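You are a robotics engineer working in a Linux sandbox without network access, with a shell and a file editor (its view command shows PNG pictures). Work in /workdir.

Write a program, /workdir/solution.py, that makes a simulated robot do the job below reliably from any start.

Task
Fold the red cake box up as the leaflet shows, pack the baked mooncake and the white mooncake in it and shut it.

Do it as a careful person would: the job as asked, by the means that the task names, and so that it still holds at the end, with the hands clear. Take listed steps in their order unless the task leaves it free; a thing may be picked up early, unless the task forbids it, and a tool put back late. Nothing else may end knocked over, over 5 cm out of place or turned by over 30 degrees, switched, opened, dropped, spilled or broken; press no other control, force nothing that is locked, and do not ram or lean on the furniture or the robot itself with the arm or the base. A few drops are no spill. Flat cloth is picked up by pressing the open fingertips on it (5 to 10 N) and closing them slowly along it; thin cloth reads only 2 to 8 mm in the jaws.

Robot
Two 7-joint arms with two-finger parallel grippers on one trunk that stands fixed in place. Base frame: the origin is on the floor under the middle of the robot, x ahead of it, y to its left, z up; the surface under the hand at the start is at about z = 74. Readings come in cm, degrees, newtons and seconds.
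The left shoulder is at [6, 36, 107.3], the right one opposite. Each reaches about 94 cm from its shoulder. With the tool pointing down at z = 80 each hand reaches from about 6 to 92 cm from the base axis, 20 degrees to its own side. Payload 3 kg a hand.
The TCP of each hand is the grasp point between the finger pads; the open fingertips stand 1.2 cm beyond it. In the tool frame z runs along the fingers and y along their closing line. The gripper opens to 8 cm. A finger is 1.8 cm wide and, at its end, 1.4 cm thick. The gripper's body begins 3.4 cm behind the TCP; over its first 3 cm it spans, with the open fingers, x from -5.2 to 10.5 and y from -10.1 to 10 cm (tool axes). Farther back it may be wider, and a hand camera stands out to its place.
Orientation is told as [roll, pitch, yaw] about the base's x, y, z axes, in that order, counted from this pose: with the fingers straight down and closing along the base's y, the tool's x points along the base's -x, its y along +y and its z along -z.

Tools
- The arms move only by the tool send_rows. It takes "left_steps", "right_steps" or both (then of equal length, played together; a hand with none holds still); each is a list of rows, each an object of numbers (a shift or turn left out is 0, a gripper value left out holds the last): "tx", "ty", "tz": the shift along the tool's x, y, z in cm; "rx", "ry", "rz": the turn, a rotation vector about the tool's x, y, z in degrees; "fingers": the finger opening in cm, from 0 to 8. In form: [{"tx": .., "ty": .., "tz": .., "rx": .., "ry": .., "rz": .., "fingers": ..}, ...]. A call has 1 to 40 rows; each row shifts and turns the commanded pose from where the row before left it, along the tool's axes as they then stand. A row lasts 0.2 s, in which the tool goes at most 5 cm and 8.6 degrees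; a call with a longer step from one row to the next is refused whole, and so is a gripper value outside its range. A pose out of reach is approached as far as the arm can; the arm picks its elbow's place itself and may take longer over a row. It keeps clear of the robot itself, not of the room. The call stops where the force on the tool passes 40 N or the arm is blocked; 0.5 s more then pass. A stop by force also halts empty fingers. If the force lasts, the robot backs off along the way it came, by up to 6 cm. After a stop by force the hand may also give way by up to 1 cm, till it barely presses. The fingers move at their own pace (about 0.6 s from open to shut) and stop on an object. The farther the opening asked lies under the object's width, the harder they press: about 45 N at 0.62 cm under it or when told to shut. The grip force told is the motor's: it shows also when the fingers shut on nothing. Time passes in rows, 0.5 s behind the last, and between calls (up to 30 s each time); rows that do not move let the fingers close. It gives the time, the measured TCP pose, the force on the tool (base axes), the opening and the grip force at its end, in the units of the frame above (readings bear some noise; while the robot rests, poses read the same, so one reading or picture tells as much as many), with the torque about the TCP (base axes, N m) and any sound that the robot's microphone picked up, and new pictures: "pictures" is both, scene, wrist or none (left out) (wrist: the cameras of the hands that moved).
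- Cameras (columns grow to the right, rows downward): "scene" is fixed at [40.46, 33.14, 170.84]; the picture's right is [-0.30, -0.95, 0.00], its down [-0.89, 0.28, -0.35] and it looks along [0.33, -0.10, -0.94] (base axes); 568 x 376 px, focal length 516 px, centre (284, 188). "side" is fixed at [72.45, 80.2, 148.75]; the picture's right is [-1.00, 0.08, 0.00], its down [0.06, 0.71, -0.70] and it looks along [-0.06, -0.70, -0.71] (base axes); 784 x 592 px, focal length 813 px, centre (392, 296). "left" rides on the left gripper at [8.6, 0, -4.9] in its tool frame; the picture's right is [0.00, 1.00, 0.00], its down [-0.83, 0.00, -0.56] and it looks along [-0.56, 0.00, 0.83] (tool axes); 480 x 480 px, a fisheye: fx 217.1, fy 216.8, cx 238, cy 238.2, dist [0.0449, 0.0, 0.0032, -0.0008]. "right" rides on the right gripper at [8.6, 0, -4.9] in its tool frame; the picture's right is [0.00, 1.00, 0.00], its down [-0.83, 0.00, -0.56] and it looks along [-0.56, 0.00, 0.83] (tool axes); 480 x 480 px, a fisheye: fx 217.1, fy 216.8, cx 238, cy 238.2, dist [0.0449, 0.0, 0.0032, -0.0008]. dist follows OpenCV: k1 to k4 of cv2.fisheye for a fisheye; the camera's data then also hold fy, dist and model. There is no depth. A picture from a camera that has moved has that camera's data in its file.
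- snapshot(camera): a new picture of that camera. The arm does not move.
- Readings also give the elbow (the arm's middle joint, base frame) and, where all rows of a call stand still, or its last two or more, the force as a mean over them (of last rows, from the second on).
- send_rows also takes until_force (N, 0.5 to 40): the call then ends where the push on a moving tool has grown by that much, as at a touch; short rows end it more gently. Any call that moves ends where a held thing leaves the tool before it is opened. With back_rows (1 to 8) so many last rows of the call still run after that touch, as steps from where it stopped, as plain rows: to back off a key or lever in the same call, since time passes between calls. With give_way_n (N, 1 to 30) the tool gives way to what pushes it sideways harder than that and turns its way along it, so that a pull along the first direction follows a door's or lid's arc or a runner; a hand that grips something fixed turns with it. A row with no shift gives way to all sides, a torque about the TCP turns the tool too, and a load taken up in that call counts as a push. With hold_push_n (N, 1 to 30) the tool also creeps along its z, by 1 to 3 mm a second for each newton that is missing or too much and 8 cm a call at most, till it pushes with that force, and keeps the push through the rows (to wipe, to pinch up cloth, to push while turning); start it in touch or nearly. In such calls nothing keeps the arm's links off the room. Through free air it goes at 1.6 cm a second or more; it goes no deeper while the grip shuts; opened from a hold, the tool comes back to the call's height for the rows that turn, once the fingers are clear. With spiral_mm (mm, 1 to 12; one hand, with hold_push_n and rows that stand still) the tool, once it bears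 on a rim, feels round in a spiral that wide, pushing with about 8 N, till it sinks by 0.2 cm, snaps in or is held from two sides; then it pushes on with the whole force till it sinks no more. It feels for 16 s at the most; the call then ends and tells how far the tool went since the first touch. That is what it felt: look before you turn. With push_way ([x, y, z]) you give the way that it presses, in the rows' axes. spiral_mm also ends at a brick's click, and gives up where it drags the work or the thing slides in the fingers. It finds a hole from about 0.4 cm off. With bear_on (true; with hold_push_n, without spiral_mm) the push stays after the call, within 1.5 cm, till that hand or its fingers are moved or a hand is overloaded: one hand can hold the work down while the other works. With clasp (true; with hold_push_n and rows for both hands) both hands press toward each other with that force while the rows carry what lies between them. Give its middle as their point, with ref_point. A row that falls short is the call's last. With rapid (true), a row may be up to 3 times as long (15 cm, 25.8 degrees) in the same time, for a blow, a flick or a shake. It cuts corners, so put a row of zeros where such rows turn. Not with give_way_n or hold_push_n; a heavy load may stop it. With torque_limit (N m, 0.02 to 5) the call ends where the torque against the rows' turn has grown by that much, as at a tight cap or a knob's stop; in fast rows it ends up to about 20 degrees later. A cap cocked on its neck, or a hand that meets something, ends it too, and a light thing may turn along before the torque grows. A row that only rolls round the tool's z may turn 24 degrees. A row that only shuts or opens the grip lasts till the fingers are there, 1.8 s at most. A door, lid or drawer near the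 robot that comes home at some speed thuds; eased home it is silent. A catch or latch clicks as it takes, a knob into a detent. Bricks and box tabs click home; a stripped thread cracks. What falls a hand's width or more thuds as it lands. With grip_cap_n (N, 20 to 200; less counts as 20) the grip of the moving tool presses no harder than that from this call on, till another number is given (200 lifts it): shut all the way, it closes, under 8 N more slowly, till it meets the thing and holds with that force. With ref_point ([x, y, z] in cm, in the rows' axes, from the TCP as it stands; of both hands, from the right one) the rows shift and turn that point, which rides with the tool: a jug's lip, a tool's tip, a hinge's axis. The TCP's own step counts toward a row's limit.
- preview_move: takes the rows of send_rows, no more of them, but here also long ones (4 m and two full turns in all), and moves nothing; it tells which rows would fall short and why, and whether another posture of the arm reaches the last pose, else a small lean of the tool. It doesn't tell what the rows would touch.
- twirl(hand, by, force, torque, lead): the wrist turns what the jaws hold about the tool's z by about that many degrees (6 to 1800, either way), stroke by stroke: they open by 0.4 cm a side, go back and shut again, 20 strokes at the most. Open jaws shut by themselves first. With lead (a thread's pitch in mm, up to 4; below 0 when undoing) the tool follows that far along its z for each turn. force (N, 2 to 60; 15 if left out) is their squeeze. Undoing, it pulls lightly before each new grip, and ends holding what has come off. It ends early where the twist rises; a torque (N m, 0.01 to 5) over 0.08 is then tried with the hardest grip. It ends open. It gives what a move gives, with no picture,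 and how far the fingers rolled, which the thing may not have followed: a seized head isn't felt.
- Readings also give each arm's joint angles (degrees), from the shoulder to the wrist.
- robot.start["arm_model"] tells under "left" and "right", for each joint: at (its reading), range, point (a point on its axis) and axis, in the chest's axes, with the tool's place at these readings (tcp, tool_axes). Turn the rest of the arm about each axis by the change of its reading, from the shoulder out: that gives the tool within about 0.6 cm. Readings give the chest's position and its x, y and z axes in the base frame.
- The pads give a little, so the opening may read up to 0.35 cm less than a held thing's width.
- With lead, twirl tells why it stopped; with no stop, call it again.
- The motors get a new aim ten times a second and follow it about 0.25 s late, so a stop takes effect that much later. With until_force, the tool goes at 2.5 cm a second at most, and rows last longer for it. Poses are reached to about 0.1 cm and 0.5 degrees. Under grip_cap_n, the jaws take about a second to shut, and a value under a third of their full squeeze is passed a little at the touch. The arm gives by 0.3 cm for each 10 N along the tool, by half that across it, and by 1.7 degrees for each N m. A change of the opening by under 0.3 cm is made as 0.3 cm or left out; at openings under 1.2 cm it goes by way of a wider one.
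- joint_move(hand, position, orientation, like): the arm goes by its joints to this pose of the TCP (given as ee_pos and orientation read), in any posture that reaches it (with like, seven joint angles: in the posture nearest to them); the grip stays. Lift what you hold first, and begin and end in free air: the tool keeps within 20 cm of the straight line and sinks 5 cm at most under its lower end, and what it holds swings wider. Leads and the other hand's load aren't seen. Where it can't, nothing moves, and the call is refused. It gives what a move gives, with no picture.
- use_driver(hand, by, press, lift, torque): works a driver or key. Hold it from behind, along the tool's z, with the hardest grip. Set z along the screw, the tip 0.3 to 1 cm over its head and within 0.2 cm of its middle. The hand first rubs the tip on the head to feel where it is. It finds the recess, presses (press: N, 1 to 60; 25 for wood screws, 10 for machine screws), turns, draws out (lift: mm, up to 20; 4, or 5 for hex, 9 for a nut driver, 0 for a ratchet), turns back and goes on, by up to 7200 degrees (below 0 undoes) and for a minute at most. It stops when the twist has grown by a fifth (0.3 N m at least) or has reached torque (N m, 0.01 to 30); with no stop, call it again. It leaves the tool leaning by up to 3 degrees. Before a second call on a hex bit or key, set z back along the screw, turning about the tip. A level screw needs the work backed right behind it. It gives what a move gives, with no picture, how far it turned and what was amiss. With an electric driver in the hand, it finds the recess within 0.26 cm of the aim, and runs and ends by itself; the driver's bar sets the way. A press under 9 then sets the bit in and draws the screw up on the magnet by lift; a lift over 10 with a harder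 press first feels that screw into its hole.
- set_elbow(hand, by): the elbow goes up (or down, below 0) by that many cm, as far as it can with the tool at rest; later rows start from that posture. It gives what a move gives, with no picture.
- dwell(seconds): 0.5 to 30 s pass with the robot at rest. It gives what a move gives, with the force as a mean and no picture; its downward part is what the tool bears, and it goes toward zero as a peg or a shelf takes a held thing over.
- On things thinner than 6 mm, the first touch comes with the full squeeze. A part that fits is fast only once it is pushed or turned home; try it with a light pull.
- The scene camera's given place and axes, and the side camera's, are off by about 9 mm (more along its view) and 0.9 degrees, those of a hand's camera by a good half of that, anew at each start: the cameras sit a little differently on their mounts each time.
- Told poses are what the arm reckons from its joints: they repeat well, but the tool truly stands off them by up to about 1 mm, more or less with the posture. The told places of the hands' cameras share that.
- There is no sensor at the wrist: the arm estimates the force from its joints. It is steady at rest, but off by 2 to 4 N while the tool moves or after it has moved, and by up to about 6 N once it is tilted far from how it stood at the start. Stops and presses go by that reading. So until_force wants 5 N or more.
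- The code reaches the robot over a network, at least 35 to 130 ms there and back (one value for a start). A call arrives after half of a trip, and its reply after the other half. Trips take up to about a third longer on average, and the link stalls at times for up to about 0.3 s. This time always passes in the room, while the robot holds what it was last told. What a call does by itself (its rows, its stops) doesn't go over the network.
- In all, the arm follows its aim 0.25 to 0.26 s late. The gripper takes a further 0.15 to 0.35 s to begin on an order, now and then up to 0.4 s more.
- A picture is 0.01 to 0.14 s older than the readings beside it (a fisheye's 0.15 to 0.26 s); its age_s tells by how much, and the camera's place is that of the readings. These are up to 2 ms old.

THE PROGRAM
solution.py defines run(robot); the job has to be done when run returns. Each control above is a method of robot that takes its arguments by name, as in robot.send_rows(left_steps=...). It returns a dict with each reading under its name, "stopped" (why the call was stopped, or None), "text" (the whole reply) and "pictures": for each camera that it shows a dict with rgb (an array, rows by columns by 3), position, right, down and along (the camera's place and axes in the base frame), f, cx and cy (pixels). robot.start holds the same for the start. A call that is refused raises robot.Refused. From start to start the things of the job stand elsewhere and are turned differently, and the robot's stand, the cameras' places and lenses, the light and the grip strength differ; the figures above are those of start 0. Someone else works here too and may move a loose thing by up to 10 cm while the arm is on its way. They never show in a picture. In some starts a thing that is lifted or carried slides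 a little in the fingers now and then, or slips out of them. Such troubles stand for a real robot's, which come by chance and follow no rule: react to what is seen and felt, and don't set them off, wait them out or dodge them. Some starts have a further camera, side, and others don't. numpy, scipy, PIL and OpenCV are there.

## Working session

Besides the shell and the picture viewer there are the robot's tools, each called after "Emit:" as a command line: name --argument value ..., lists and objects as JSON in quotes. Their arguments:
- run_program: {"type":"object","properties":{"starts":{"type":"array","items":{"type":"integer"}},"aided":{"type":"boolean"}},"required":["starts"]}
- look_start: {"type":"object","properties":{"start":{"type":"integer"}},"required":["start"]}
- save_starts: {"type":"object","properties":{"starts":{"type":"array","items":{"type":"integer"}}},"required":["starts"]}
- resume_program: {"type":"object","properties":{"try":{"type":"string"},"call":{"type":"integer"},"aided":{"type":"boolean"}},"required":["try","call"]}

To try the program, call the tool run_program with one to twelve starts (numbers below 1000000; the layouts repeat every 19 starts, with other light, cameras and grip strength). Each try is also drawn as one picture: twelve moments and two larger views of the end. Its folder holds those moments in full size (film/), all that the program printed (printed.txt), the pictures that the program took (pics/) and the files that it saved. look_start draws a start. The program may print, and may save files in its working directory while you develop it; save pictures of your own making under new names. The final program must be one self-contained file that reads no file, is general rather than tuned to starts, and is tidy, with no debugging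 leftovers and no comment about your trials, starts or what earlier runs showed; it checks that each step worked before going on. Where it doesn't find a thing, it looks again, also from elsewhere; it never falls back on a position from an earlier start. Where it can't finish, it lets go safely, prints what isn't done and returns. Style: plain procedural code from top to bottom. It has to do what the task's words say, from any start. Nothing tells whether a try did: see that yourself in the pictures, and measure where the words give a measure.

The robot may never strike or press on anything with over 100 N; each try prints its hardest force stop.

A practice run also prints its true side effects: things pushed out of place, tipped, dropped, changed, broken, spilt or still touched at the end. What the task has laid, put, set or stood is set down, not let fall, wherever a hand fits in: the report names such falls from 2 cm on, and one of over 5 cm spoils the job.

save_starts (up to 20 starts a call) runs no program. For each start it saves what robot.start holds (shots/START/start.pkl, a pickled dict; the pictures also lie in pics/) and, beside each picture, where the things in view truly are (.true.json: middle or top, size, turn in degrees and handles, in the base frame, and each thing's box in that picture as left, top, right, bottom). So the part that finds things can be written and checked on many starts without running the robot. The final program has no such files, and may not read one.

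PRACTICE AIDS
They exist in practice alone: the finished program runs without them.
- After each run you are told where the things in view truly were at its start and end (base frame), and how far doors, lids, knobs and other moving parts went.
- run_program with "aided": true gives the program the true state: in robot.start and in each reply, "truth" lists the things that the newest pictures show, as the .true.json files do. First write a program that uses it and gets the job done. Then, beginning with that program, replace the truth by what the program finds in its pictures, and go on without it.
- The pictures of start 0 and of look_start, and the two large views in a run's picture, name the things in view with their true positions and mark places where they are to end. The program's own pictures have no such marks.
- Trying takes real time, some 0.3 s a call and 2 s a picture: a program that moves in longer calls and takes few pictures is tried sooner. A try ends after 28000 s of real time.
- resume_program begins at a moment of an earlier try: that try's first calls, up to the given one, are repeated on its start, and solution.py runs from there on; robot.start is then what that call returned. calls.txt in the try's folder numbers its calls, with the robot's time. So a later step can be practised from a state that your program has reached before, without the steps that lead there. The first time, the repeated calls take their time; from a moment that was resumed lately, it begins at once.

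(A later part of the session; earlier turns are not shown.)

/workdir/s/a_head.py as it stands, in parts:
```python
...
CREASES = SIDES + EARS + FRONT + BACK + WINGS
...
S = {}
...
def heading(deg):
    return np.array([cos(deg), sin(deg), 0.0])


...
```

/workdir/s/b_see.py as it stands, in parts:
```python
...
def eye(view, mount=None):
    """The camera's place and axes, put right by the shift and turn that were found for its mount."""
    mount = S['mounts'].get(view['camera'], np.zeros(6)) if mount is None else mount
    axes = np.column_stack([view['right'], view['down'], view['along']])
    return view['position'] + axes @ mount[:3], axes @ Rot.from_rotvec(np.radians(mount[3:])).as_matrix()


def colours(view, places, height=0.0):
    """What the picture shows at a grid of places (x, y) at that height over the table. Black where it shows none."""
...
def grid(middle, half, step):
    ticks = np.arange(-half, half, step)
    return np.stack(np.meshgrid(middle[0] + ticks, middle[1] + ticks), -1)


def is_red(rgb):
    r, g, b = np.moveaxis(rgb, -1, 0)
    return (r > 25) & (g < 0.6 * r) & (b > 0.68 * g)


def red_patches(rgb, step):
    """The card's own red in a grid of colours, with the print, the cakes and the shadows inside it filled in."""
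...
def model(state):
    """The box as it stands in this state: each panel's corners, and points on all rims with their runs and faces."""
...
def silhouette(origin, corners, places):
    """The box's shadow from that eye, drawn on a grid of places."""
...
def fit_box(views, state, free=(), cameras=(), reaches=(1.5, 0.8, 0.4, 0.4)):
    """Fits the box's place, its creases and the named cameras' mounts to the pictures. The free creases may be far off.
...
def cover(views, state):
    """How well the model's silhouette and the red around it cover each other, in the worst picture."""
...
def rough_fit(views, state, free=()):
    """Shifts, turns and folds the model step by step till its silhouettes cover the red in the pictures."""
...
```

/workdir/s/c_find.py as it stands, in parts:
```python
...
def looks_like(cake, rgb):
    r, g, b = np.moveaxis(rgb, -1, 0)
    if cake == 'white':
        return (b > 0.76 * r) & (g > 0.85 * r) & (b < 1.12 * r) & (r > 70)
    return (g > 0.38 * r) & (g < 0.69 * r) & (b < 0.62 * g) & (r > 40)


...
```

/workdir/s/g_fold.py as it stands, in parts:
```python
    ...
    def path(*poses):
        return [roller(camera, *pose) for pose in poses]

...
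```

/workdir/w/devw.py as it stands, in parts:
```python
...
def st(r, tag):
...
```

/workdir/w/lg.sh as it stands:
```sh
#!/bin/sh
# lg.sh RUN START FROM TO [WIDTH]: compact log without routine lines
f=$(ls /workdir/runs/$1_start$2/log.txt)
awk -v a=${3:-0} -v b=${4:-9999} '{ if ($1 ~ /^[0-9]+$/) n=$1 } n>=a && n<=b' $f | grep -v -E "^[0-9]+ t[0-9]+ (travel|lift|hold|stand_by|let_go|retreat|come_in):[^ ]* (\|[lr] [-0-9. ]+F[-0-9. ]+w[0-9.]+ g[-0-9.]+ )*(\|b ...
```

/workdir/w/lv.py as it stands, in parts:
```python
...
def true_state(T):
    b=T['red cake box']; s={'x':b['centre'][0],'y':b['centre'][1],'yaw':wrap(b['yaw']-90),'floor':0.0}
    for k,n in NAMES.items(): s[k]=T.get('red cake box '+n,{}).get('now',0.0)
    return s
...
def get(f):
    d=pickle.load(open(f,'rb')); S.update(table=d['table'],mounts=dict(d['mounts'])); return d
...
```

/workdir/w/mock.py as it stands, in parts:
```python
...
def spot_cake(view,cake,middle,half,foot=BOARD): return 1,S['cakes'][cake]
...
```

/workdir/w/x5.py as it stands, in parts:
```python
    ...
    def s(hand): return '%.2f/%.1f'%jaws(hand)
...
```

```bash
cd /workdir; cat s/b_see.py; cat w/t20.py; cat w/lv.py; cat w/ft.py
```

```text
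# ---------------------------------------------------------------- seeing

def eye(view, mount=None):
    """The camera's place and axes, put right by the shift and turn that were found for its mount."""
    mount = S['mounts'].get(view['camera'], np.zeros(6)) if mount is None else mount
    axes = np.column_stack([view['right'], view['down'], view['along']])
    return view['position'] + axes @ mount[:3], axes @ Rot.from_rotvec(np.radians(mount[3:])).as_matrix()


def colours(view, places, height=0.0):
    """What the picture shows at a grid of places (x, y) at that height over the table. Black where it shows none."""
    origin, axes = eye(view)
    x, y, z = np.moveaxis((np.insert(places, 2, S['table'] + height, axis=-1) - origin) @ axes, -1, 0)
    radius = np.hypot(x, y) + 1e-9
    angle = np.arctan2(radius, z)
    if view.get('model') == 'fisheye':
        scale = angle * np.polyval([*view['dist'][::-1], 1], angle ** 2) / radius
        seen = angle < np.radians(60)
    else:
        scale, seen = 1 / np.maximum(z, 1e-6), z > 0
    column = np.where(seen, view['cx'] + view['f'] * scale * x, -9)
    row = view['cy'] + view.get('fy', view['f']) * scale * y
    picture = cv2.GaussianBlur(np.float32(view['rgb']), (0, 0), 0.7)
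    return cv2.remap(picture, np.float32(column), np.float32(row), cv2.INTER_LINEAR)


def grid(middle, half, step):
    ticks = np.arange(-half, half, step)
    return np.stack(np.meshgrid(middle[0] + ticks, middle[1] + ticks), -1)


def is_red(rgb):
    r, g, b = np.moveaxis(rgb, -1, 0)
    return (r > 25) & (g < 0.6 * r) & (b > 0.68 * g)


def red_patches(rgb, step):
    """The card's own red in a grid of colours, with the print, the cakes and the shadows inside it filled in."""
    red, r, g = is_red(rgb), rgb[..., 0], rgb[..., 1]
    if red.any():
        vivid = red & (r - g >= np.percentile((r - g)[red], 90))
        red &= g < r * (np.median(g[vivid] / r[vivid]) + 0.09)
    brush = np.ones((2 * round(0.5 / step) + 1,) * 2)
    return binary_fill_holes(cv2.morphologyEx(np.uint8(red), cv2.MORPH_CLOSE, brush))


def is_wood(rgb):
    r, g, b = np.moveaxis(rgb, -1, 0)
    return (g > 0.65 * r) & (b < 0.78 * g) & (g < r) & (r > 50)


def rim(shape):
    """Points all round an outline, and the way it runs at each."""
    corners = np.insert(np.asarray(shape, float), 2, CARD / 2, axis=1)
    points, runs = [], []
    for a, b in zip(corners, np.roll(corners, -1, 0)):
        n = max(1, round(np.linalg.norm(b - a) / 0.4))
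        points += [a + (b - a) * (i + 0.5) / n for i in range(n)]
        runs += [unit(b - a)] * n
    return corners, np.array(points), np.array(runs)


RIMS = {name: rim(panel[3]) for name, panel in PANELS.items()}


def model(state):
    """The box as it stands in this state: each panel's corners, and points on all rims with their runs and faces."""
    frames, corners, points, runs, faces = {}, [], [], [], []
    for name, (parent, crease, way, _) in PANELS.items():
        if parent is None:
            R, t = rot(Z, state['yaw']), np.array([state['x'], state['y'], S['table']])
        else:
            pivot, turn = np.array([*crease, CARD / 2]), rot(np.cross([*way, 0], Z), state[name])
            R, t = frames[parent]
            R, t = R @ turn, t + R @ (pivot - turn @ pivot)
        frames[name] = R, t
        corners.append(RIMS[name][0] @ R.T + t)
        points.append(RIMS[name][1] @ R.T + t)
        runs.append(RIMS[name][2] @ R.T)
        faces.append(np.tile(R[:, 2], (len(points[-1]), 1)))
    return corners, np.vstack(points), np.vstack(runs), np.vstack(faces)


def shadow(origin, points):
    """Where the lines of sight through these points meet the table's plane."""
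    return origin[:2] + (points[:, :2] - origin[:2]) * ((origin[2] - S['table']) / (origin[2] - points[:, 2:]))


def silhouette(origin, corners, places):
    """The box's shadow from that eye, drawn on a grid of places."""
    mask = np.zeros(places.shape[:2], np.uint8)
    step = places[0, 1, 0] - places[0, 0, 0]
    for panel in corners:
        polygon = np.int32((shadow(origin, panel) - places[0, 0]) / step * 16)
        cv2.fillPoly(mask, [polygon], 1, shift=4)
        cv2.polylines(mask, [polygon], True, 1, max(1, round(0.2 / step)), shift=4)
    return mask


def edge_marks(view, state, reach):
    """Looks across the model's silhouette for the edge of the red card, as far as reach to each side."""
    origin, axes = eye(view)
    corners, points, runs, faces = model(state)
    flat = shadow(origin, points)
    normals = (shadow(origin, points + 0.1 * runs) - flat) @ [[0, 1], [-1, 0]]
    normals /= np.linalg.norm(normals, axis=1, keepdims=True) + 1e-9
    places = grid(flat.mean(0), 40, 0.1)
    mask = silhouette(origin, corners, places)

    def covered(shift):
        cell = np.clip(np.int32(np.round((flat + shift * normals - places[0, 0]) / 0.1)), 0, len(mask) - 1)
        return mask[cell[:, 1], cell[:, 0]] > 0

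    outward = (covered(-0.35) & covered(-0.7) & ~covered(0.35) & ~covered(0.7)).astype(float)
    outward -= covered(0.35) & covered(0.7) & ~covered(-0.35) & ~covered(-0.7)
    index = np.flatnonzero(outward)
    flat, normals = flat[index], normals[index] * outward[index, None]
    thickness = np.abs(np.sum((shadow(origin, points[index] + CARD / 2 * faces[index]) - flat) * normals, 1))
    offsets = np.arange(-reach - 0.5, reach + 0.51, 0.1)
    rgb = colours(view, flat[:, None] + (thickness[:, None] + offsets)[..., None] * normals[:, None])
    redness, red = rgb @ [1, -2, 1], is_red(rgb)
    fall = (redness[:, :-2] - redness[:, 2:])[:, 3:-3]
    score = (fall * (red[:, :-8] & ~red[:, 8:] & (rgb[:, 8:].sum(-1) > 0)))[:, 1:-1]
    best = np.argmax(score, 1) + 1
    a, b, c = (fall[np.arange(len(fall)), best + k] for k in (-1, 0, 1))
    found = offsets[best + 4] + 0.1 * np.clip((c - a) / np.maximum(4 * b - 2 * a - 2 * c, 1e-6), -1, 1)
    good = score.max(1) > 4
    rays = (np.insert(flat + found[:, None] * normals, 2, S['table'], axis=1) - origin) @ axes
    return index[good], normals[good], rays[good], np.sum(rgb.sum(-1).min(1) > 0)


def fit_box(views, state, free=(), cameras=(), reaches=(1.5, 0.8, 0.4, 0.4)):
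    """Fits the box's place, its creases and the named cameras' mounts to the pictures. The free creases may be far off.

    Gives the new state and the share of the silhouette that agrees with it in the worst picture."""
    keys = ['x', 'y', 'yaw', *CREASES]
    expected = np.array([state[name] for name in CREASES])
    trust = np.array([1 if cameras else 0.005 if name in free else 0.012 for name in CREASES])

    def unpack(values):
        return dict(zip(keys, values)), dict(zip(cameras, values[len(keys):].reshape(-1, 6)))

    def misses(values):
        guess, mounts = unpack(values)
        points, result = model(guess)[1], []
        for view, (index, normals, rays, _) in zip(views, marks):
            origin, axes = eye(view, mounts.get(view['camera']))
            result.append(np.sum((shadow(origin, points[index]) - shadow(origin, origin + rays @ axes.T)) * normals, 1))
        return result

    def errors(values):
        softened = reach / 4 * np.arctan(np.concatenate(misses(values)) / (reach / 4))
        return np.concatenate([softened, trust * (values[3:len(keys)] - expected), 0.1 * values[len(keys):]])

    values = np.concatenate([[state[k] for k in keys]] + [S['mounts'].get(c, np.zeros(6)) for c in cameras])
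    bounds = np.transpose([RANGES.get(key, (-np.inf, np.inf)) for key in keys + [None] * 6 * len(cameras)])
    for reach in reaches:
        marks = [edge_marks(view, state, reach) for view in views]
        values = least_squares(errors, np.clip(values, *bounds), bounds=bounds, x_scale='jac', max_nfev=12).x
        state, mounts = unpack(values)
        S['mounts'].update(mounts)
    return state, min(np.sum(np.abs(m) < 0.3) / max(mark[3], 60) for m, mark in zip(misses(values), marks))


def cover(views, state):
    """How well the model's silhouette and the red around it cover each other, in the worst picture."""
    corners, points = model(state)[:2]
    places, shares = grid(points.mean(0), 45, 0.25), []
    for view in views:
        rgb, mask = colours(view, places), silhouette(eye(view)[0], corners, places)
        near = (cv2.dilate(mask, np.ones((33, 33))) > 0) & (rgb.sum(-1) > 0)
        red = red_patches(rgb, 0.25)
        shares.append(np.sum(near & red & (mask > 0)) / max(np.sum(near & (red | (mask > 0))), 1))
    return min(shares)


def search_box(view, state, middle):
    """The place and turn in which the box, folded as in this state, best covers a red patch of the picture."""
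    origin = eye(view)[0]
    places = grid(middle, 55, 0.5)
    red = cv2.morphologyEx(np.uint8(red_patches(colours(view, places), 0.5)), cv2.MORPH_OPEN, np.ones((3, 3)))
    count, labels, stats, _ = cv2.connectedComponentsWithStats(red * (places @ S['out'][:2] < S['edge'] + 25))
    best = 0, state
    for label in [k for k in range(1, count) if 120 < stats[k, cv2.CC_STAT_AREA] / 4 < 1600]:
        patch = labels == label
        centre = places[patch].mean(0)
        for yaw in range(-180, 180, 5):
            guess = {**state, 'x': centre[0], 'y': centre[1], 'yaw': yaw}
            for _ in range(3):
                mask = silhouette(origin, model(guess)[0], places) > 0
                overlap = np.sum(mask & patch) / np.sum(mask | patch)
                best = max(best, (overlap, dict(guess)), key=lambda pair: pair[0])
                if mask.any():
                    guess['x'], guess['y'] = [guess['x'], guess['y']] + centre - places[mask].mean(0)
    return best


def rough_fit(views, state, free=()):
    """Shifts, turns and folds the model step by step till its silhouettes cover the red in the pictures."""
    places = grid(model(state)[1].mean(0), 40, 0.4)
    targets = [(eye(view)[0], colours(view, places)) for view in views]
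    targets = [(origin, red_patches(rgb, 0.4), rgb.sum(-1) > 0) for origin, rgb in targets]

    def misfit(guess):
        corners = model(guess)[0]
        wrong = sum(np.sum(((silhouette(origin, corners, places) > 0) != red) & seen) for origin, red, seen in targets)
        return wrong + 0.3 * sum(abs(guess[name] - state[name]) for name in free)

    best = state
    for size in (4, 2, 1, 0.5):
        if 'lid' in free and size in (4, 1):
            swings = [{**best, 'back': back, 'lid': lid, 'flap': flap}
                      for back in range(10, 91, 10) for lid in range(0, 101, 10) for flap in (10, 50, 90)]
            best = min([best, *swings], key=misfit)
        for key, step in (('x', size), ('y', size), ('yaw', 2 * size)) * 2:
            best = min(({**best, key: best[key] + k * step} for k in (0, -1, 1)), key=misfit)
        for name in free if size < 2 else ():
            best = min(({**best, name: angle} for angle in (best[name], *range(-30, 121, 10))), key=misfit)
    return best
import sys; sys.argv=sys.argv[:1]
exec(open('/workdir/w/lv.py').read().split("if __name__")[0])
sh=lambda n: n if isinstance(n,str) else ''.join(w[0] for w in n[0].split())+'%+d'%n[1]
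for run,n,prev in (('054_start5',179,147),):
    old=get('/workdir/runs/%s/look_%03d.pkl'%(run,prev))['after']
    d=get('/workdir/runs/%s/look_%03d.pkl'%(run,n)); views=d['views']; cr=d['creases']
    for g in (d['before'],{**d['before'],**{k:old[k] for k in CREASES}}):
        r=rough_fit(views,g,cr); st,share=fit_box(views,r,cr)
        m={**g,**{k:st[k] for k in ('x','y','yaw',*cr)}}
        print('rough',' '.join('%s=%.0f'%(sh(k),r[k]) for k in ('x','y','yaw',*cr)))
        print(round(share,2),round(cover(views,st),2),round(cover(views,m),2),' '.join('%s=%.0f'%(sh(k),v) for k,v in st.items()))
import sys,glob,pickle,time
import numpy as np
for f in ('a_head','b_see','c_find','d_move','e_look','f_place','g_fold','h_pack'): exec(open(f'/workdir/s/{f}.py').read())
np.set_printoptions(precision=2,suppress=True,linewidth=200)
NAMES={'front':'front wall','top':'wall top','inner':'inner wall','back':'back wall','lid':'lid','flap':'lid flap'}
for sg,w in ((1,'right'),(-1,'left')):
    NAMES.update({('side',sg):w+' side',('front ear',sg):w+' front ear',('back ear',sg):w+' back ear',('wing',sg):w+' lid wing'})
def true_state(T):
    b=T['red cake box']; s={'x':b['centre'][0],'y':b['centre'][1],'yaw':wrap(b['yaw']-90),'floor':0.0}
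    for k,n in NAMES.items(): s[k]=T.get('red cake box '+n,{}).get('now',0.0)
    return s
def pix(view,P):
    o,A=eye(view); x,y,z=((P-o)@A).T; r=np.hypot(x,y)+1e-9; th=np.arctan2(r,z)
    sc=th*np.polyval([*view['dist'][::-1],1],th**2)/r if view.get('model')=='fisheye' else 1/z
    return np.stack([view['cx']+view['f']*sc*x,view['cy']+view.get('fy',view['f'])*sc*y],-1)
def draw(view,state,col=(0,255,0),k=1.6):
    im=cv2.resize(view['rgb'][:,:,::-1].copy(),None,fx=k,fy=k,interpolation=cv2.INTER_CUBIC)
    for p in pix(view,model(state)[1]): cv2.circle(im,tuple(np.int32(np.round((p+0.5)*k-0.5))),1,col,-1)
    return im
def get(f):
    d=pickle.load(open(f,'rb')); S.update(table=d['table'],mounts=dict(d['mounts'])); return d
if __name__=='__main__':
    d=get(glob.glob('/workdir/runs/%s/look_%03d.pkl'%(sys.argv[1],int(sys.argv[2])))[0])
    st=true_state(d['T']) if len(sys.argv)>3 else d['after']
    cv2.imwrite('/workdir/w/v.png',np.hstack([draw(v,st) for v in d['views']]))
import sys,glob,time
exec(open('/workdir/w/lv.py').read().split("if __name__")[0])
from multiprocessing import Pool
def sh(n): return n[0]+n[1] if isinstance(n,str) else ''.join(w[0] for w in n[0].split())+'%+d'%n[1]
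def one(f):
    d=get(f); t=time.time(); tr=true_state(d['T'])
    if not d['views']: return ''
    b=dict(d['before'])
    for k in CREASES:
        if abs(b[k])>200: b[k]=tr[k]
    for k in ('top','inner',*EARS,'back','lid'):
        if k not in d['creases'] and tr['front']>80: b[k]=tr[k]+3
    st,share=fit_box(d['views'],rough_fit(d['views'],b,d['creases']),d['creases'])
    _,ts=fit_box(d['views'],tr)
    return 'cov %.2f (true %.2f, was %.2f) '%(cover(d['views'],st),cover(d['views'],tr),cover(d['views'],d['after']))+'%s sh %.2f (true %.2f) e %.2f %.2f %.1f t%.0f '%(f[14:].replace('start','').replace('look_','').replace('.pkl',''),share,ts,st['x']-tr['x'],st['y']-tr['y'],wrap(st['yaw']-tr['yaw']),time.time()-t)+' '.join('%s%s %.0f/%.0f'%('*' if k in d['creases'] else '',sh(k),st[k],tr[k]) for k in CREASES if abs(st[k]-tr[k])>5)
if __name__=='__main__':
    fs=sorted(sum([glob.glob('/workdir/runs/%s*/look_*.pkl'%a) for a in sys.argv[1:]],[]))
    with Pool(8) as p:
        for o in p.map(one,fs): print(o)
```

```bash
cd /workdir; ls runs/056_start101/look_4* runs/056_start101/look_5*; python w/lv.py 056_start101 469 t; cat > w/t21.py <<'E'
import sys; sys.argv=sys.argv[:1]
exec(open('/workdir/w/lv.py').read().split("if __name__")[0])
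sh=lambda n: n if isinstance(n,str) else ''.join(w[0] for w in n[0].split())+'%+d'%n[1]
for run,n in (('056_start101',469),('056_start101',533),('056_start97',450)):
    d=get('/workdir/runs/%s/look_%03d.pkl'%(run,n)); views=d['views']; cr=d['creases']
    tr=true_state(d['T'])
    for g in (d['before'],tr):
        t=time.time(); r=rough_fit(views,g,cr); st,share=fit_box(views,r,cr)
        print(run,n,'rough',' '.join('%s=%.0f'%(sh(k),r[k]) for k in ('x','y','yaw',*cr)),'t%.1f'%(time.time()-t))
        print('   ',round(share,2),round(cover(views,st),2),round(cover(views,tr),2),' '.join('%s=%.0f'%(sh(k),st[k]) for k in ('x','y','yaw',*cr)))
    print('  true',' '.join('%s=%.0f'%(sh(k),tr[k]) for k in ('x','y','yaw',*cr)))
E
python w/t21.py
```

```text
runs/056_start101/look_469.pkl
runs/056_start101/look_533.pkl
056_start101 469 rough x=53 y=5 yaw=-89 back=60 lid=30 flap=90 t1.8
    0.38 0.74 0.67 x=53 y=4 yaw=-90 back=50 lid=37 flap=65
056_start101 469 rough x=53 y=4 yaw=-90 back=48 lid=39 flap=70 t1.7
    0.39 0.74 0.67 x=53 y=4 yaw=-90 back=50 lid=37 flap=65
  true x=53 y=4 yaw=-90 back=48 lid=39 flap=63
056_start101 533 rough x=52 y=8 yaw=-89 back=80 lid=20 flap=90 t1.7
    0.25 0.63 0.68 x=52 y=6 yaw=-90 back=88 lid=0 flap=102
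056_start101 533 rough x=53 y=4 yaw=-90 back=48 lid=40 flap=70 t1.8
    0.37 0.66 0.68 x=53 y=4 yaw=-90 back=50 lid=38 flap=66
  true x=53 y=4 yaw=-90 back=48 lid=39 flap=63
056_start97 450 rough x=53 y=8 yaw=-90 back=80 lid=100 flap=60 t2.0
    0.58 0.6 0.8 x=53 y=9 yaw=-89 back=86 lid=76 flap=4
056_start97 450 rough x=53 y=9 yaw=-90 back=110 lid=80 flap=90 t1.7
    0.44 0.81 0.8 x=53 y=9 yaw=-91 back=91 lid=75 flap=90
  true x=53 y=9 yaw=-90 back=86 lid=77 flap=92
```

View /workdir/w/v.png

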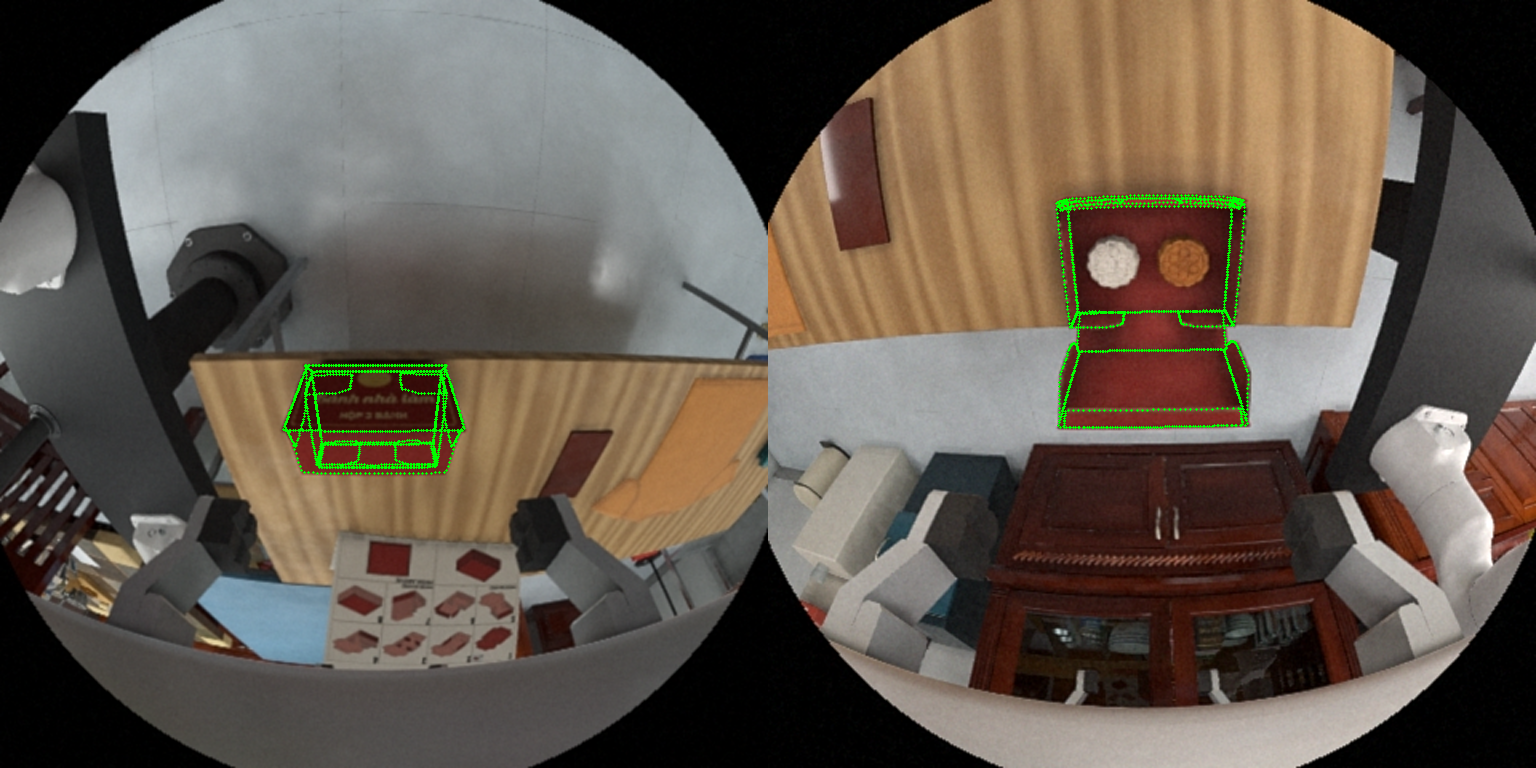

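```bash
cd /workdir; cat > w/t22.py <<'E'
import sys; sys.argv=sys.argv[:1]
exec(open('/workdir/w/lv.py').read().split("if __name__")[0])
d=get('/workdir/runs/056_start101/look_469.pkl'); views=d['views']; tr=true_state(d['T'])
im=cv2.GaussianBlur(np.float32(views[0]['rgb']),(0,0),0.7)
for y in range(222,300,6): print(y,[tuple(int(a) for a in im[y,x]) for x in (185,200,215,260)])
corners,points=model(tr)[:2]; places=grid(points.mean(0),45,0.25); outs=[]
for v in views:
    rgb=colours(v,places); mask=silhouette(eye(v)[0],corners,places); red=red_patches(rgb,0.25)
    o=np.uint8(rgb[:,:,::-1]).copy(); p=np.dstack([mask*255,is_red(rgb)*255,red*255]).astype(np.uint8); outs+= [o,p]
cv2.imwrite('/workdir/w/v.png',np.hstack(outs))
E
python w/t22.py
```

```text
222 [(68, 53, 37), (71, 56, 42), (59, 47, 34), (62, 47, 30)]
228 [(122, 94, 66), (53, 28, 18), (44, 18, 11), (48, 20, 13)]
234 [(121, 95, 68), (53, 12, 9), (52, 10, 8), (53, 12, 9)]
240 [(109, 81, 59), (53, 12, 10), (52, 11, 9), (52, 11, 8)]
246 [(62, 29, 17), (68, 42, 28), (52, 16, 10), (54, 21, 13)]
252 [(59, 25, 14), (58, 24, 16), (56, 24, 15), (58, 25, 16)]
258 [(61, 26, 16), (53, 12, 10), (68, 41, 28), (52, 11, 8)]
264 [(56, 19, 11), (55, 17, 10), (54, 16, 10), (55, 18, 12)]
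270 [(97, 35, 31), (92, 33, 29), (88, 29, 26), (85, 31, 27)]
276 [(113, 36, 31), (110, 36, 31), (106, 34, 29), (108, 34, 30)]
282 [(113, 42, 33), (113, 35, 30), (108, 35, 30), (109, 34, 30)]
288 [(152, 107, 84), (115, 36, 32), (113, 37, 32), (112, 36, 32)]
294 [(161, 133, 101), (119, 45, 38), (114, 38, 34), (111, 38, 32)]
```

View /workdir/w/v.png

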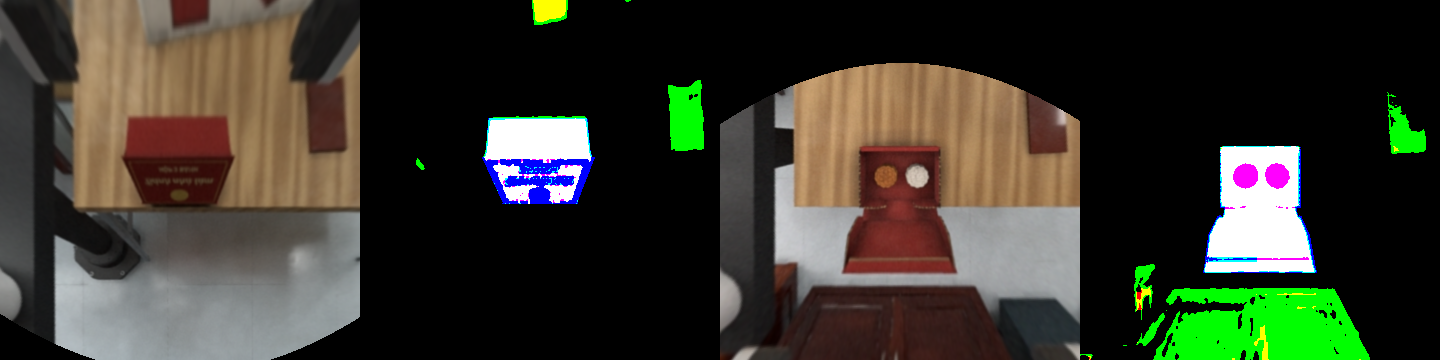

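```bash
cd /workdir; grep -E "cake |STEP 7|TROUBLE" runs/056_start98/log.txt; ls runs/056_start98/pics | tail -30 | tr '\n' ' '; sh w/lg.sh 056 98 0 999 200 | sed -n '/STEP 7/,$p' | head -20
```

```text
  cake baked err [-0.2 -0.1  0. ] true [85.0, 38.8, 76.1] tilt 0
  cake white err [-0.02 -0.09  0.  ] true [85.5, 29.8, 76.1] tilt 0
#### STEP 7 packing the baked mooncake after call 348
351 t826 travel:503<view_of<find_cake  
359 t840 travel:503<view_of<find_cake  
367 t854 travel:503<view_of<find_cake  
  !! TROUBLE the baked mooncake is not to be seen
383 t889 travel:503<view_of<find_cake  
391 t903 travel:503<view_of<find_cake  
399 t916 travel:503<view_of<find_cake  
  !! TROUBLE the baked mooncake is not to be seen
415 t950 travel:503<view_of<find_cake  
423 t964 travel:503<view_of<find_cake  
431 t978 travel:503<view_of<find_cake  
  !! TROUBLE the baked mooncake is not to be seen
  cake baked err [-0.2 -0.1  0. ] true [85.0, 38.8, 76.1] tilt 0
  cake white err [-0.02 -0.09  0.  ] true [85.5, 29.8, 76.1] tilt 0
419_left.json 419_left.png 430_left.json 430_left.png 431_right.json 431_right.png 435_left.json 435_left.png 440_scene.json 440_scene.png 444_left.json 444_left.png 448_scene.json 448_scene.png 452_left.json 452_left.png 463_left.json 463_left.png 464_right.json 464_right.png 468_left.json 468_left.png 472_scene.json 472_scene.png 476_left.json 476_left.png 480_scene.json 480_scene.png 484_left.json 484_left.png #### STEP 7 packing the baked mooncake after call 348
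349 t816 travel:497 bw=35 
  !! TROUBLE the baked mooncake is not to be seen
372 t861 straighten:486<retreat  
374 t864 straighten:486<retreat  
  == look cpu 3.4 err -0.13 -0.00 yaw -0.6 at 52.7 24.2 -72 back=38 lid=-6 flap=55 | true bw=35 fw=89 iw=94 lbe=88 lf=44 lfe=90 llw=92 ls=89 rbe=86 rfe=90 rlw=97 rs=91 wt=85 | share 0.66
  !! TROUBLE the baked mooncake is not to be seen
404 t923 straighten:486<retreat  
406 t925 straighten:486<retreat  
  == look cpu 3.3 err -0.11 0.02 yaw -0.4 at 52.7 24.2 -71 back=36 lid=-1 flap=46 | true bw=35 fw=89 iw=94 lbe=88 lf=44 lfe=90 llw=92 ls=89 rbe=86 rfe=90 rlw=97 rs=91 wt=85 | share 0.7
  !! TROUBLE the baked mooncake is not to be seen
436 t984 straighten:486<retreat  
438 t986 straighten:486<retreat  
  cake baked err [-0.2 -0.1  0. ] true [85.0, 38.8, 76.1] tilt 0
  cake white err [-0.02 -0.09  0.  ] true [85.5, 29.8, 76.1] tilt 0
440 t989 run:1353<run<<module>  
```

```bash
cd /workdir; cat > w/t23.py <<'E'
import sys,json; sys.argv=sys.argv[:1]
exec(open('/workdir/w/lv.py').read().split("if __name__")[0])
from PIL import Image
d=get(sorted(glob.glob('/workdir/runs/056_start98/look_*.pkl'))[-1])
def load(f):
    j=json.load(open(f+'.json')); v={**j,'rgb':np.array(Image.open(f+'.png').convert('RGB')),'camera':f.split('_')[-1]}
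    for k in ('position','right','down','along'): v[k]=np.array(v[k])
    return v
v=load('/workdir/runs/056_start98/pics/484_left'); print({k:x for k,x in v.items() if k!='rgb'})
S.update(out=heading(135),edge=1e9)
c=np.array([85,38.8,76.1]); print(spot_cake(v,'baked',c,14), spot_cake(v,'white',c,14))
rgb=colours(v,grid(c,14,0.06),2.1); m=looks_like('baked',rgb)
for dx in (0,1,2,3.5,4.5): print(dx,colours(v,np.array([[[85+dx,38.8],[85-dx,38.8],[85,38.8+dx],[85,38.8-dx]]]),2.1).round().tolist())
im=cv2.resize(v['rgb'][:,:,::-1],(rgb.shape[0],)*2)
cv2.imwrite('/workdir/w/v.png',np.hstack([im,np.uint8(rgb[:,:,::-1]),np.dstack([np.uint8(m)*255]*3)]))
E
python w/t23.py
```

```text
{'position': array([ 77.23,  38.41, 103.41]), 'right': array([ 0.03, -1.  ,  0.01]), 'down': array([-0.97, -0.03,  0.26]), 'along': array([-0.26, -0.01, -0.97]), 'f': 217.1, 'cx': 238.0, 'cy': 238.2, 'fy': 216.8, 'dist': [0.0449, 0.0, 0.0032, -0.0008], 'model': 'fisheye', 'age_s': 0.203, 'camera': 'left'}
(np.float32(0.24744375), array([84.5 , 38.32, 76.1 ])) (np.float32(0.39324665), array([87.02, 41.75, 76.1 ]))
0 [[[124.0, 84.0, 53.0], [124.0, 84.0, 53.0], [124.0, 84.0, 53.0], [124.0, 84.0, 53.0]]]
1 [[[122.0, 80.0, 49.0], [165.0, 119.0, 75.0], [155.0, 110.0, 74.0], [140.0, 98.0, 64.0]]]
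2 [[[146.0, 102.0, 64.0], [153.0, 109.0, 68.0], [144.0, 99.0, 64.0], [149.0, 100.0, 61.0]]]
3.5 [[[83.0, 69.0, 75.0], [54.0, 31.0, 30.0], [82.0, 72.0, 79.0], [60.0, 31.0, 27.0]]]
4.5 [[[135.0, 120.0, 98.0], [71.0, 41.0, 36.0], [109.0, 98.0, 82.0], [65.0, 34.0, 31.0]]]
```

View /workdir/w/v.png

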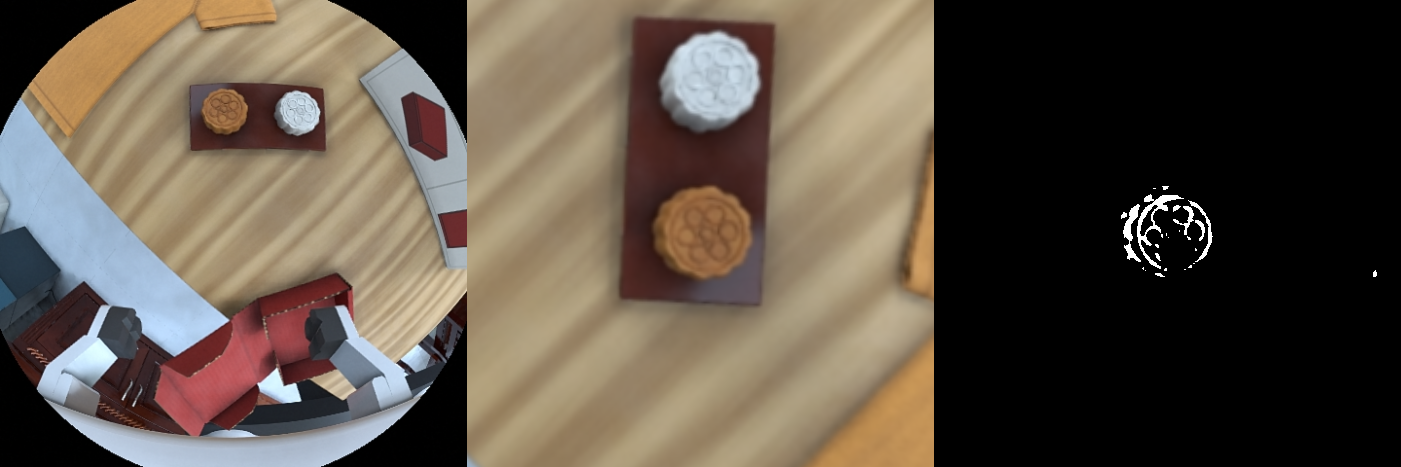

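Emit:
save_starts --starts '[200,201,202,203,204,205,206,207,208,209,210,211,212,213,214,215,216,217,218,219]'

```text
shots/200: start.pkl, pics/000_scene.true.json, pics/000_right.true.json, pics/000_left.true.json, pics/000_side.true.json
shots/201: start.pkl, pics/000_scene.true.json, pics/000_right.true.json, pics/000_left.true.json, pics/000_side.true.json
shots/202: start.pkl, pics/000_scene.true.json, pics/000_right.true.json, pics/000_left.true.json, pics/000_side.true.json
shots/203: start.pkl, pics/000_scene.true.json, pics/000_right.true.json, pics/000_left.true.json, pics/000_side.true.json
shots/204: start.pkl, pics/000_scene.true.json, pics/000_right.true.json, pics/000_left.true.json, pics/000_side.true.json
shots/205: start.pkl, pics/000_scene.true.json, pics/000_right.true.json, pics/000_left.true.json, pics/000_side.true.json
shots/206: start.pkl, pics/000_scene.true.json, pics/000_right.true.json, pics/000_left.true.json, pics/000_side.true.json
shots/207: start.pkl, pics/000_scene.true.json, pics/000_right.true.json, pics/000_left.true.json, pics/000_side.true.json
shots/208: start.pkl, pics/000_scene.true.json, pics/000_right.true.json, pics/000_left.true.json, pics/000_side.true.json
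shots/209: start.pkl, pics/000_scene.true.json, pics/000_right.true.json, pics/000_left.true.json, pics/000_side.true.json
shots/210: start.pkl, pics/000_scene.true.json, pics/000_right.true.json, pics/000_left.true.json, pics/000_side.true.json
shots/211: start.pkl, pics/000_scene.true.json, pics/000_right.true.json, pics/000_left.true.json, pics/000_side.true.json
shots/212: start.pkl, pics/000_scene.true.json, pics/000_right.true.json, pics/000_left.true.json, pics/000_side.true.json
shots/213: start.pkl, pics/000_scene.true.json, pics/000_right.true.json, pics/000_left.true.json, pics/000_side.true.json
shots/214: start.pkl, pics/000_scene.true.json, pics/000_right.true.json, pics/000_left.true.json, pics/000_side.true.json
shots/215: start.pkl, pics/000_scene.true.json, pics/000_right.true.json, pics/000_left.true.json, pics/000_side.true.json
shots/216: start.pkl, pics/000_scene.true.json, pics/000_right.true.json, pics/000_left.true.json, pics/000_side.true.json
shots/217: start.pkl, pics/000_scene.true.json, pics/000_right.true.json, pics/000_left.true.json, pics/000_side.true.json
shots/218: start.pkl, pics/000_scene.true.json, pics/000_right.true.json, pics/000_left.true.json, pics/000_side.true.json
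shots/219: start.pkl, pics/000_scene.true.json, pics/000_right.true.json, pics/000_left.true.json, pics/000_side.true.json
```

```bash
cd /workdir; ls shots/0 shots/0/pics; python - <<'E'
import json
d=json.load(open('/workdir/runs/056_start98/state_7.json'))
print({k:{a:b for a,b in v.items() if a in('centre','size','yaw')} for k,v in d['T'].items() if 'red cake box ' not in k})
E
ls runs | tr '\n' ' ' | tail -c 900; ls runs/056_start100/pics | wc -l; du -sh runs
```

```text
shots/0:
pics
start.pkl

shots/0/pics:
000_left.json
000_left.png
000_left.true.json
000_right.json
000_right.png
000_right.true.json
000_scene.json
000_scene.png
000_scene.true.json
000_side.json
000_side.png
000_side.true.json
{'red cake box': {'centre': [52.8, 24.2, 74.2], 'size': [17.3, 13.3, 0.3], 'yaw': 19.0}, 'baked mooncake': {'centre': [85.0, 38.8, 76.1], 'size': [5.4, 5.4, 2.6], 'yaw': 113.0}, 'white mooncake': {'centre': [85.5, 29.8, 76.1], 'size': [5.4, 5.4, 2.6], 'yaw': 113.0}, 'cake box leaflet': {'centre': [84.4, -1.9, 87.3], 'size': [42.0, 19.3, 26.5], 'yaw': -137.0}, 'cake board': {'centre': [85.2, 34.3, 74.4], 'size': [9.0, 18.0, 0.8], 'yaw': -177.0}}
art7 042_start8 042_start9 043_start0 043_start1 043_start13 043_start6 044_start0 044_start1 044_start13 044_start6 045_start0 045_start1 045_start13 045_start6 046_start0 046_start13 046_start2 046_start6 047_start0 047_start13 047_start2 047_start7 048_start0 048_start12 048_start14 048_start15 048_start18 048_start2 048_start6 048_start8 049_start1 049_start13 050_start12 050_start13 050_start6 051_start0 051_start12 051_start13 051_start15 051_start18 051_start3 051_start6 051_start9 052_start12 053_start0 053_start1 053_start10 053_start12 053_start15 053_start16 053_start3 053_start9 054_start0 054_start10 054_start11 054_start12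 054_start16 054_start3 054_start4 054_start5 055_start0 055_start1 055_start11 055_start16 055_start9 056_start100 056_start101 056_start102 056_start103 056_start108 056_start109 056_start111 056_start112 056_start113 056_start95 056_start97 056_start98 98
2.1G	runs
```

```bash
cd /workdir; cat > w/cs.py <<'E'
import sys,json,os; sys.argv=sys.argv[:1]
exec(open('/workdir/w/lv.py').read().split("if __name__")[0])
from PIL import Image
def load(f):
    j=json.load(open(f+'.json')); v={**j,'rgb':np.array(Image.open(f+'.png').convert('RGB')),'camera':f.split('_')[-1]}
    for k in ('position','right','down','along'): v[k]=np.array(v[k])
    return v
E
cat > w/t24.py <<'E'
exec(open('/workdir/w/cs.py').read())
S.update(table=74.0,mounts={})
rows=[]
for d in sorted(glob.glob('/workdir/shots/*')):
    T={}
    for cam in ('scene','left','right','side'):
        f=d+'/pics/000_%s.true.json'%cam
        if os.path.exists(f):
            t=json.load(open(f)); T.update({x['name']:x for x in (t['things'] if isinstance(t,dict) else t)})
    b=T['red cake box']; st={'x':b['centre'][0],'y':b['centre'][1],'yaw':b['yaw']-90,**{k:0 for k in CREASES}}
    o=os.path.basename(d)
    for cam in ('scene','left','right'):
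        v=load(d+'/pics/000_'+cam)
        P=grid((st['x'],st['y']),22,0.5); rgb=colours(v,P); m=silhouette(eye(v)[0],model(st)[0],P)
        seen=rgb.sum(-1)>0
        ring=(cv2.dilate(m,np.ones((17,17)))>0)&(cv2.dilate(m,np.ones((7,7)))==0)&seen
        card=(cv2.erode(m,np.ones((5,5)))>0)&seen
        if ring.sum()<200 or card.sum()<200: o+=' | %s -'%cam; continue
        w=np.median(rgb[ring],0); c=np.median(rgb[card],0); rows.append([*w,*c])
        o+=' | %s w%3.0f %.2f %.2f c%3.0f %.2f %.2f'%(cam[0],w[0],w[1]/w[0],w[2]/w[1],c[0],c[1]/c[0],c[2]/c[1])
    if int(os.path.basename(d))>=200: print(o)
r=np.array(rows); print(len(r),np.percentile(r[:,1]/r[:,0],[0,5,50,95,100]),np.percentile(r[:,2]/r[:,1],[0,5,50,95,100]),np.percentile(r[:,0],[0,5,50,95,100]))
print(np.percentile(r[:,4]/r[:,3],[0,5,50,95,100]),np.percentile(r[:,5]/r[:,4],[0,5,50,95,100]),np.percentile(r[:,3],[0,5,50,95,100]))
E
python w/t24.py
```

```text
200 | s w175 0.82 0.70 c157 0.45 0.87 | l w154 0.88 0.72 c157 0.45 0.90 | r w188 0.80 0.68 c181 0.42 0.87
201 | s w173 0.84 0.73 c180 0.44 0.92 | l w126 0.82 0.71 c131 0.42 0.95 | r w148 0.84 0.70 c158 0.43 0.93
202 | s w171 0.84 0.76 c169 0.43 0.92 | l w174 0.82 0.72 c165 0.43 0.90 | r w185 0.77 0.74 c178 0.41 0.90
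203 | s w149 0.80 0.70 c153 0.42 0.90 | l w151 0.85 0.70 c143 0.44 0.94 | r w136 0.84 0.70 c132 0.44 0.95
204 | s w145 0.85 0.70 c158 0.43 0.87 | l w173 0.83 0.73 c192 0.45 0.88 | r w138 0.87 0.68 c150 0.43 0.89
205 | s w151 0.80 0.81 c154 0.43 0.92 | l w157 0.84 0.76 c148 0.44 0.94 | r w156 0.83 0.69 c152 0.42 0.91
206 | s w141 0.81 0.71 c138 0.40 0.88 | l w143 0.87 0.73 c142 0.42 0.89 | r w151 0.78 0.66 c148 0.41 0.89
207 | s w158 0.84 0.74 c155 0.42 0.95 | l w139 0.86 0.78 c138 0.43 0.97 | r w156 0.79 0.66 c156 0.43 0.90
208 | s w170 0.89 0.70 c183 0.43 0.89 | l w165 0.86 0.75 c179 0.45 0.92 | r w188 0.76 0.66 c202 0.42 0.87
209 | s w165 0.89 0.77 c165 0.46 0.98 | l w142 0.87 0.83 c153 0.45 0.97 | r w170 0.85 0.76 c178 0.45 0.98
210 | s w170 0.81 0.69 c159 0.52 0.94 | l w203 0.81 0.70 c205 0.43 0.87 | r w181 0.81 0.69 c179 0.43 0.92
211 | s w147 0.79 0.72 c147 0.42 0.92 | l w150 0.83 0.74 c146 0.43 0.94 | r w156 0.85 0.71 c153 0.44 0.93
212 | s w148 0.83 0.71 c148 0.42 0.90 | l w156 0.83 0.72 c155 0.44 0.93 | r w130 0.86 0.73 c135 0.45 0.95
213 | s w158 0.87 0.75 c162 0.47 0.98 | l w157 0.82 0.72 c162 0.43 0.94 | r w157 0.83 0.70 c163 0.44 0.94
214 | s w159 0.77 0.69 c149 0.41 0.90 | l w165 0.85 0.75 c162 0.42 0.93 | r w148 0.80 0.67 c142 0.41 0.89
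215 | s w158 0.90 0.78 c149 0.46 0.96 | l w148 0.81 0.74 c145 0.43 0.97 | r w143 0.84 0.69 c137 0.43 0.92
216 | s w158 0.81 0.71 c162 0.41 0.87 | l w139 0.75 0.68 c149 0.40 0.87 | r w154 0.81 0.66 c152 0.40 0.87
217 | s w162 0.84 0.78 c173 0.44 0.95 | l w156 0.86 0.77 c162 0.44 0.94 | r w124 0.84 0.70 c124 0.42 0.94
218 | s w177 0.83 0.77 c182 0.44 0.93 | l w133 0.83 0.84 c166 0.42 0.92 | r w134 0.87 0.69 c142 0.42 0.91
219 | s w179 0.84 0.74 c180 0.43 0.92 | l w202 0.85 0.74 c204 0.44 0.93 | r w161 0.84 0.72 c155 0.44 0.92
117 [0.73 0.77 0.83 0.88 0.95] [0.65 0.66 0.71 0.8  0.84] [114.05 130.86 155.9  188.15 228.12]
[0.39 0.4  0.43 0.45 0.52] [0.85 0.87 0.92 0.97 1.06] [117.58 131.96 154.99 192.91 221.92]
```

```bash
cd /workdir; sed -n '1,12p' runs/056_start100/calls.txt | cut -c1-150; wc -l runs/056_start100/calls.txt; ls runs/056_start100/pics/*.png | xargs -n1 basename | tr '\n' ' '; grep -n "pinch" runs/056_start100/log.txt | cut -c1-140
```

```text
1 1.0 s send_rows
2 5.4 s send_rows
3 9.3 s send_rows
4 9.4 s snapshot
5 10.6 s send_rows
6 14.2 s send_rows
7 17.8 s send_rows
8 17.9 s snapshot
9 18.1 s snapshot
10 18.9 s send_rows
11 24.5 s send_rows
12 30.1 s send_rows
399 runs/056_start100/calls.txt
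000_left.png 000_right.png 000_scene.png 000_side.png 005_scene.png 010_left.png 011_right.png 017_left.png 018_right.png 023_left.png 024_right.png 029_scene.png 036_scene.png 045_left.png 046_right.png 069_left.png 070_right.png 113_left.png 114_right.png 161_left.png 162_right.png 178_left.png 179_right.png 213_left.png 214_right.png 232_left.png 233_right.png 252_left.png 253_right.png 292_left.png 293_right.png 310_left.png 311_right.png 327_left.png 328_right.png 343_left.png 344_right.png 371_left.png 372_right.png 377_right.png 379_right.png 396_left.png 397_right.png 401_right.png 403_right.png 416_left.png 417_right.png 448_left.png 449_right.png 322:333 t786 pinch:1143<pick<pack |r 18.15 36.08 2.95 F -1 -0 1 w5.31 g1.4  
323:334 t788 pinch:1147<pick<pack |r 18.15 36.08 2.95 F -1 -1 0 w7.61 g0.0  
324:335 t791 pinch:1143<pick<pack |r 18.15 36.08 2.95 F -1 -0 1 w5.27 g1.9  
325:336 t793 pinch:1147<pick<pack |r 18.15 36.08 2.95 F -1 -0 0 w7.58 g0.0  
326:337 t795 pinch:1143<pick<pack |r 18.15 36.08 2.95 F -1 -0 0 w5.26 g2.8  
345:356 t837 pinch:1143<pick<pack |r 9.07 36.19 2.94 F -1 -1 -1 w5.20 g4.0  
```

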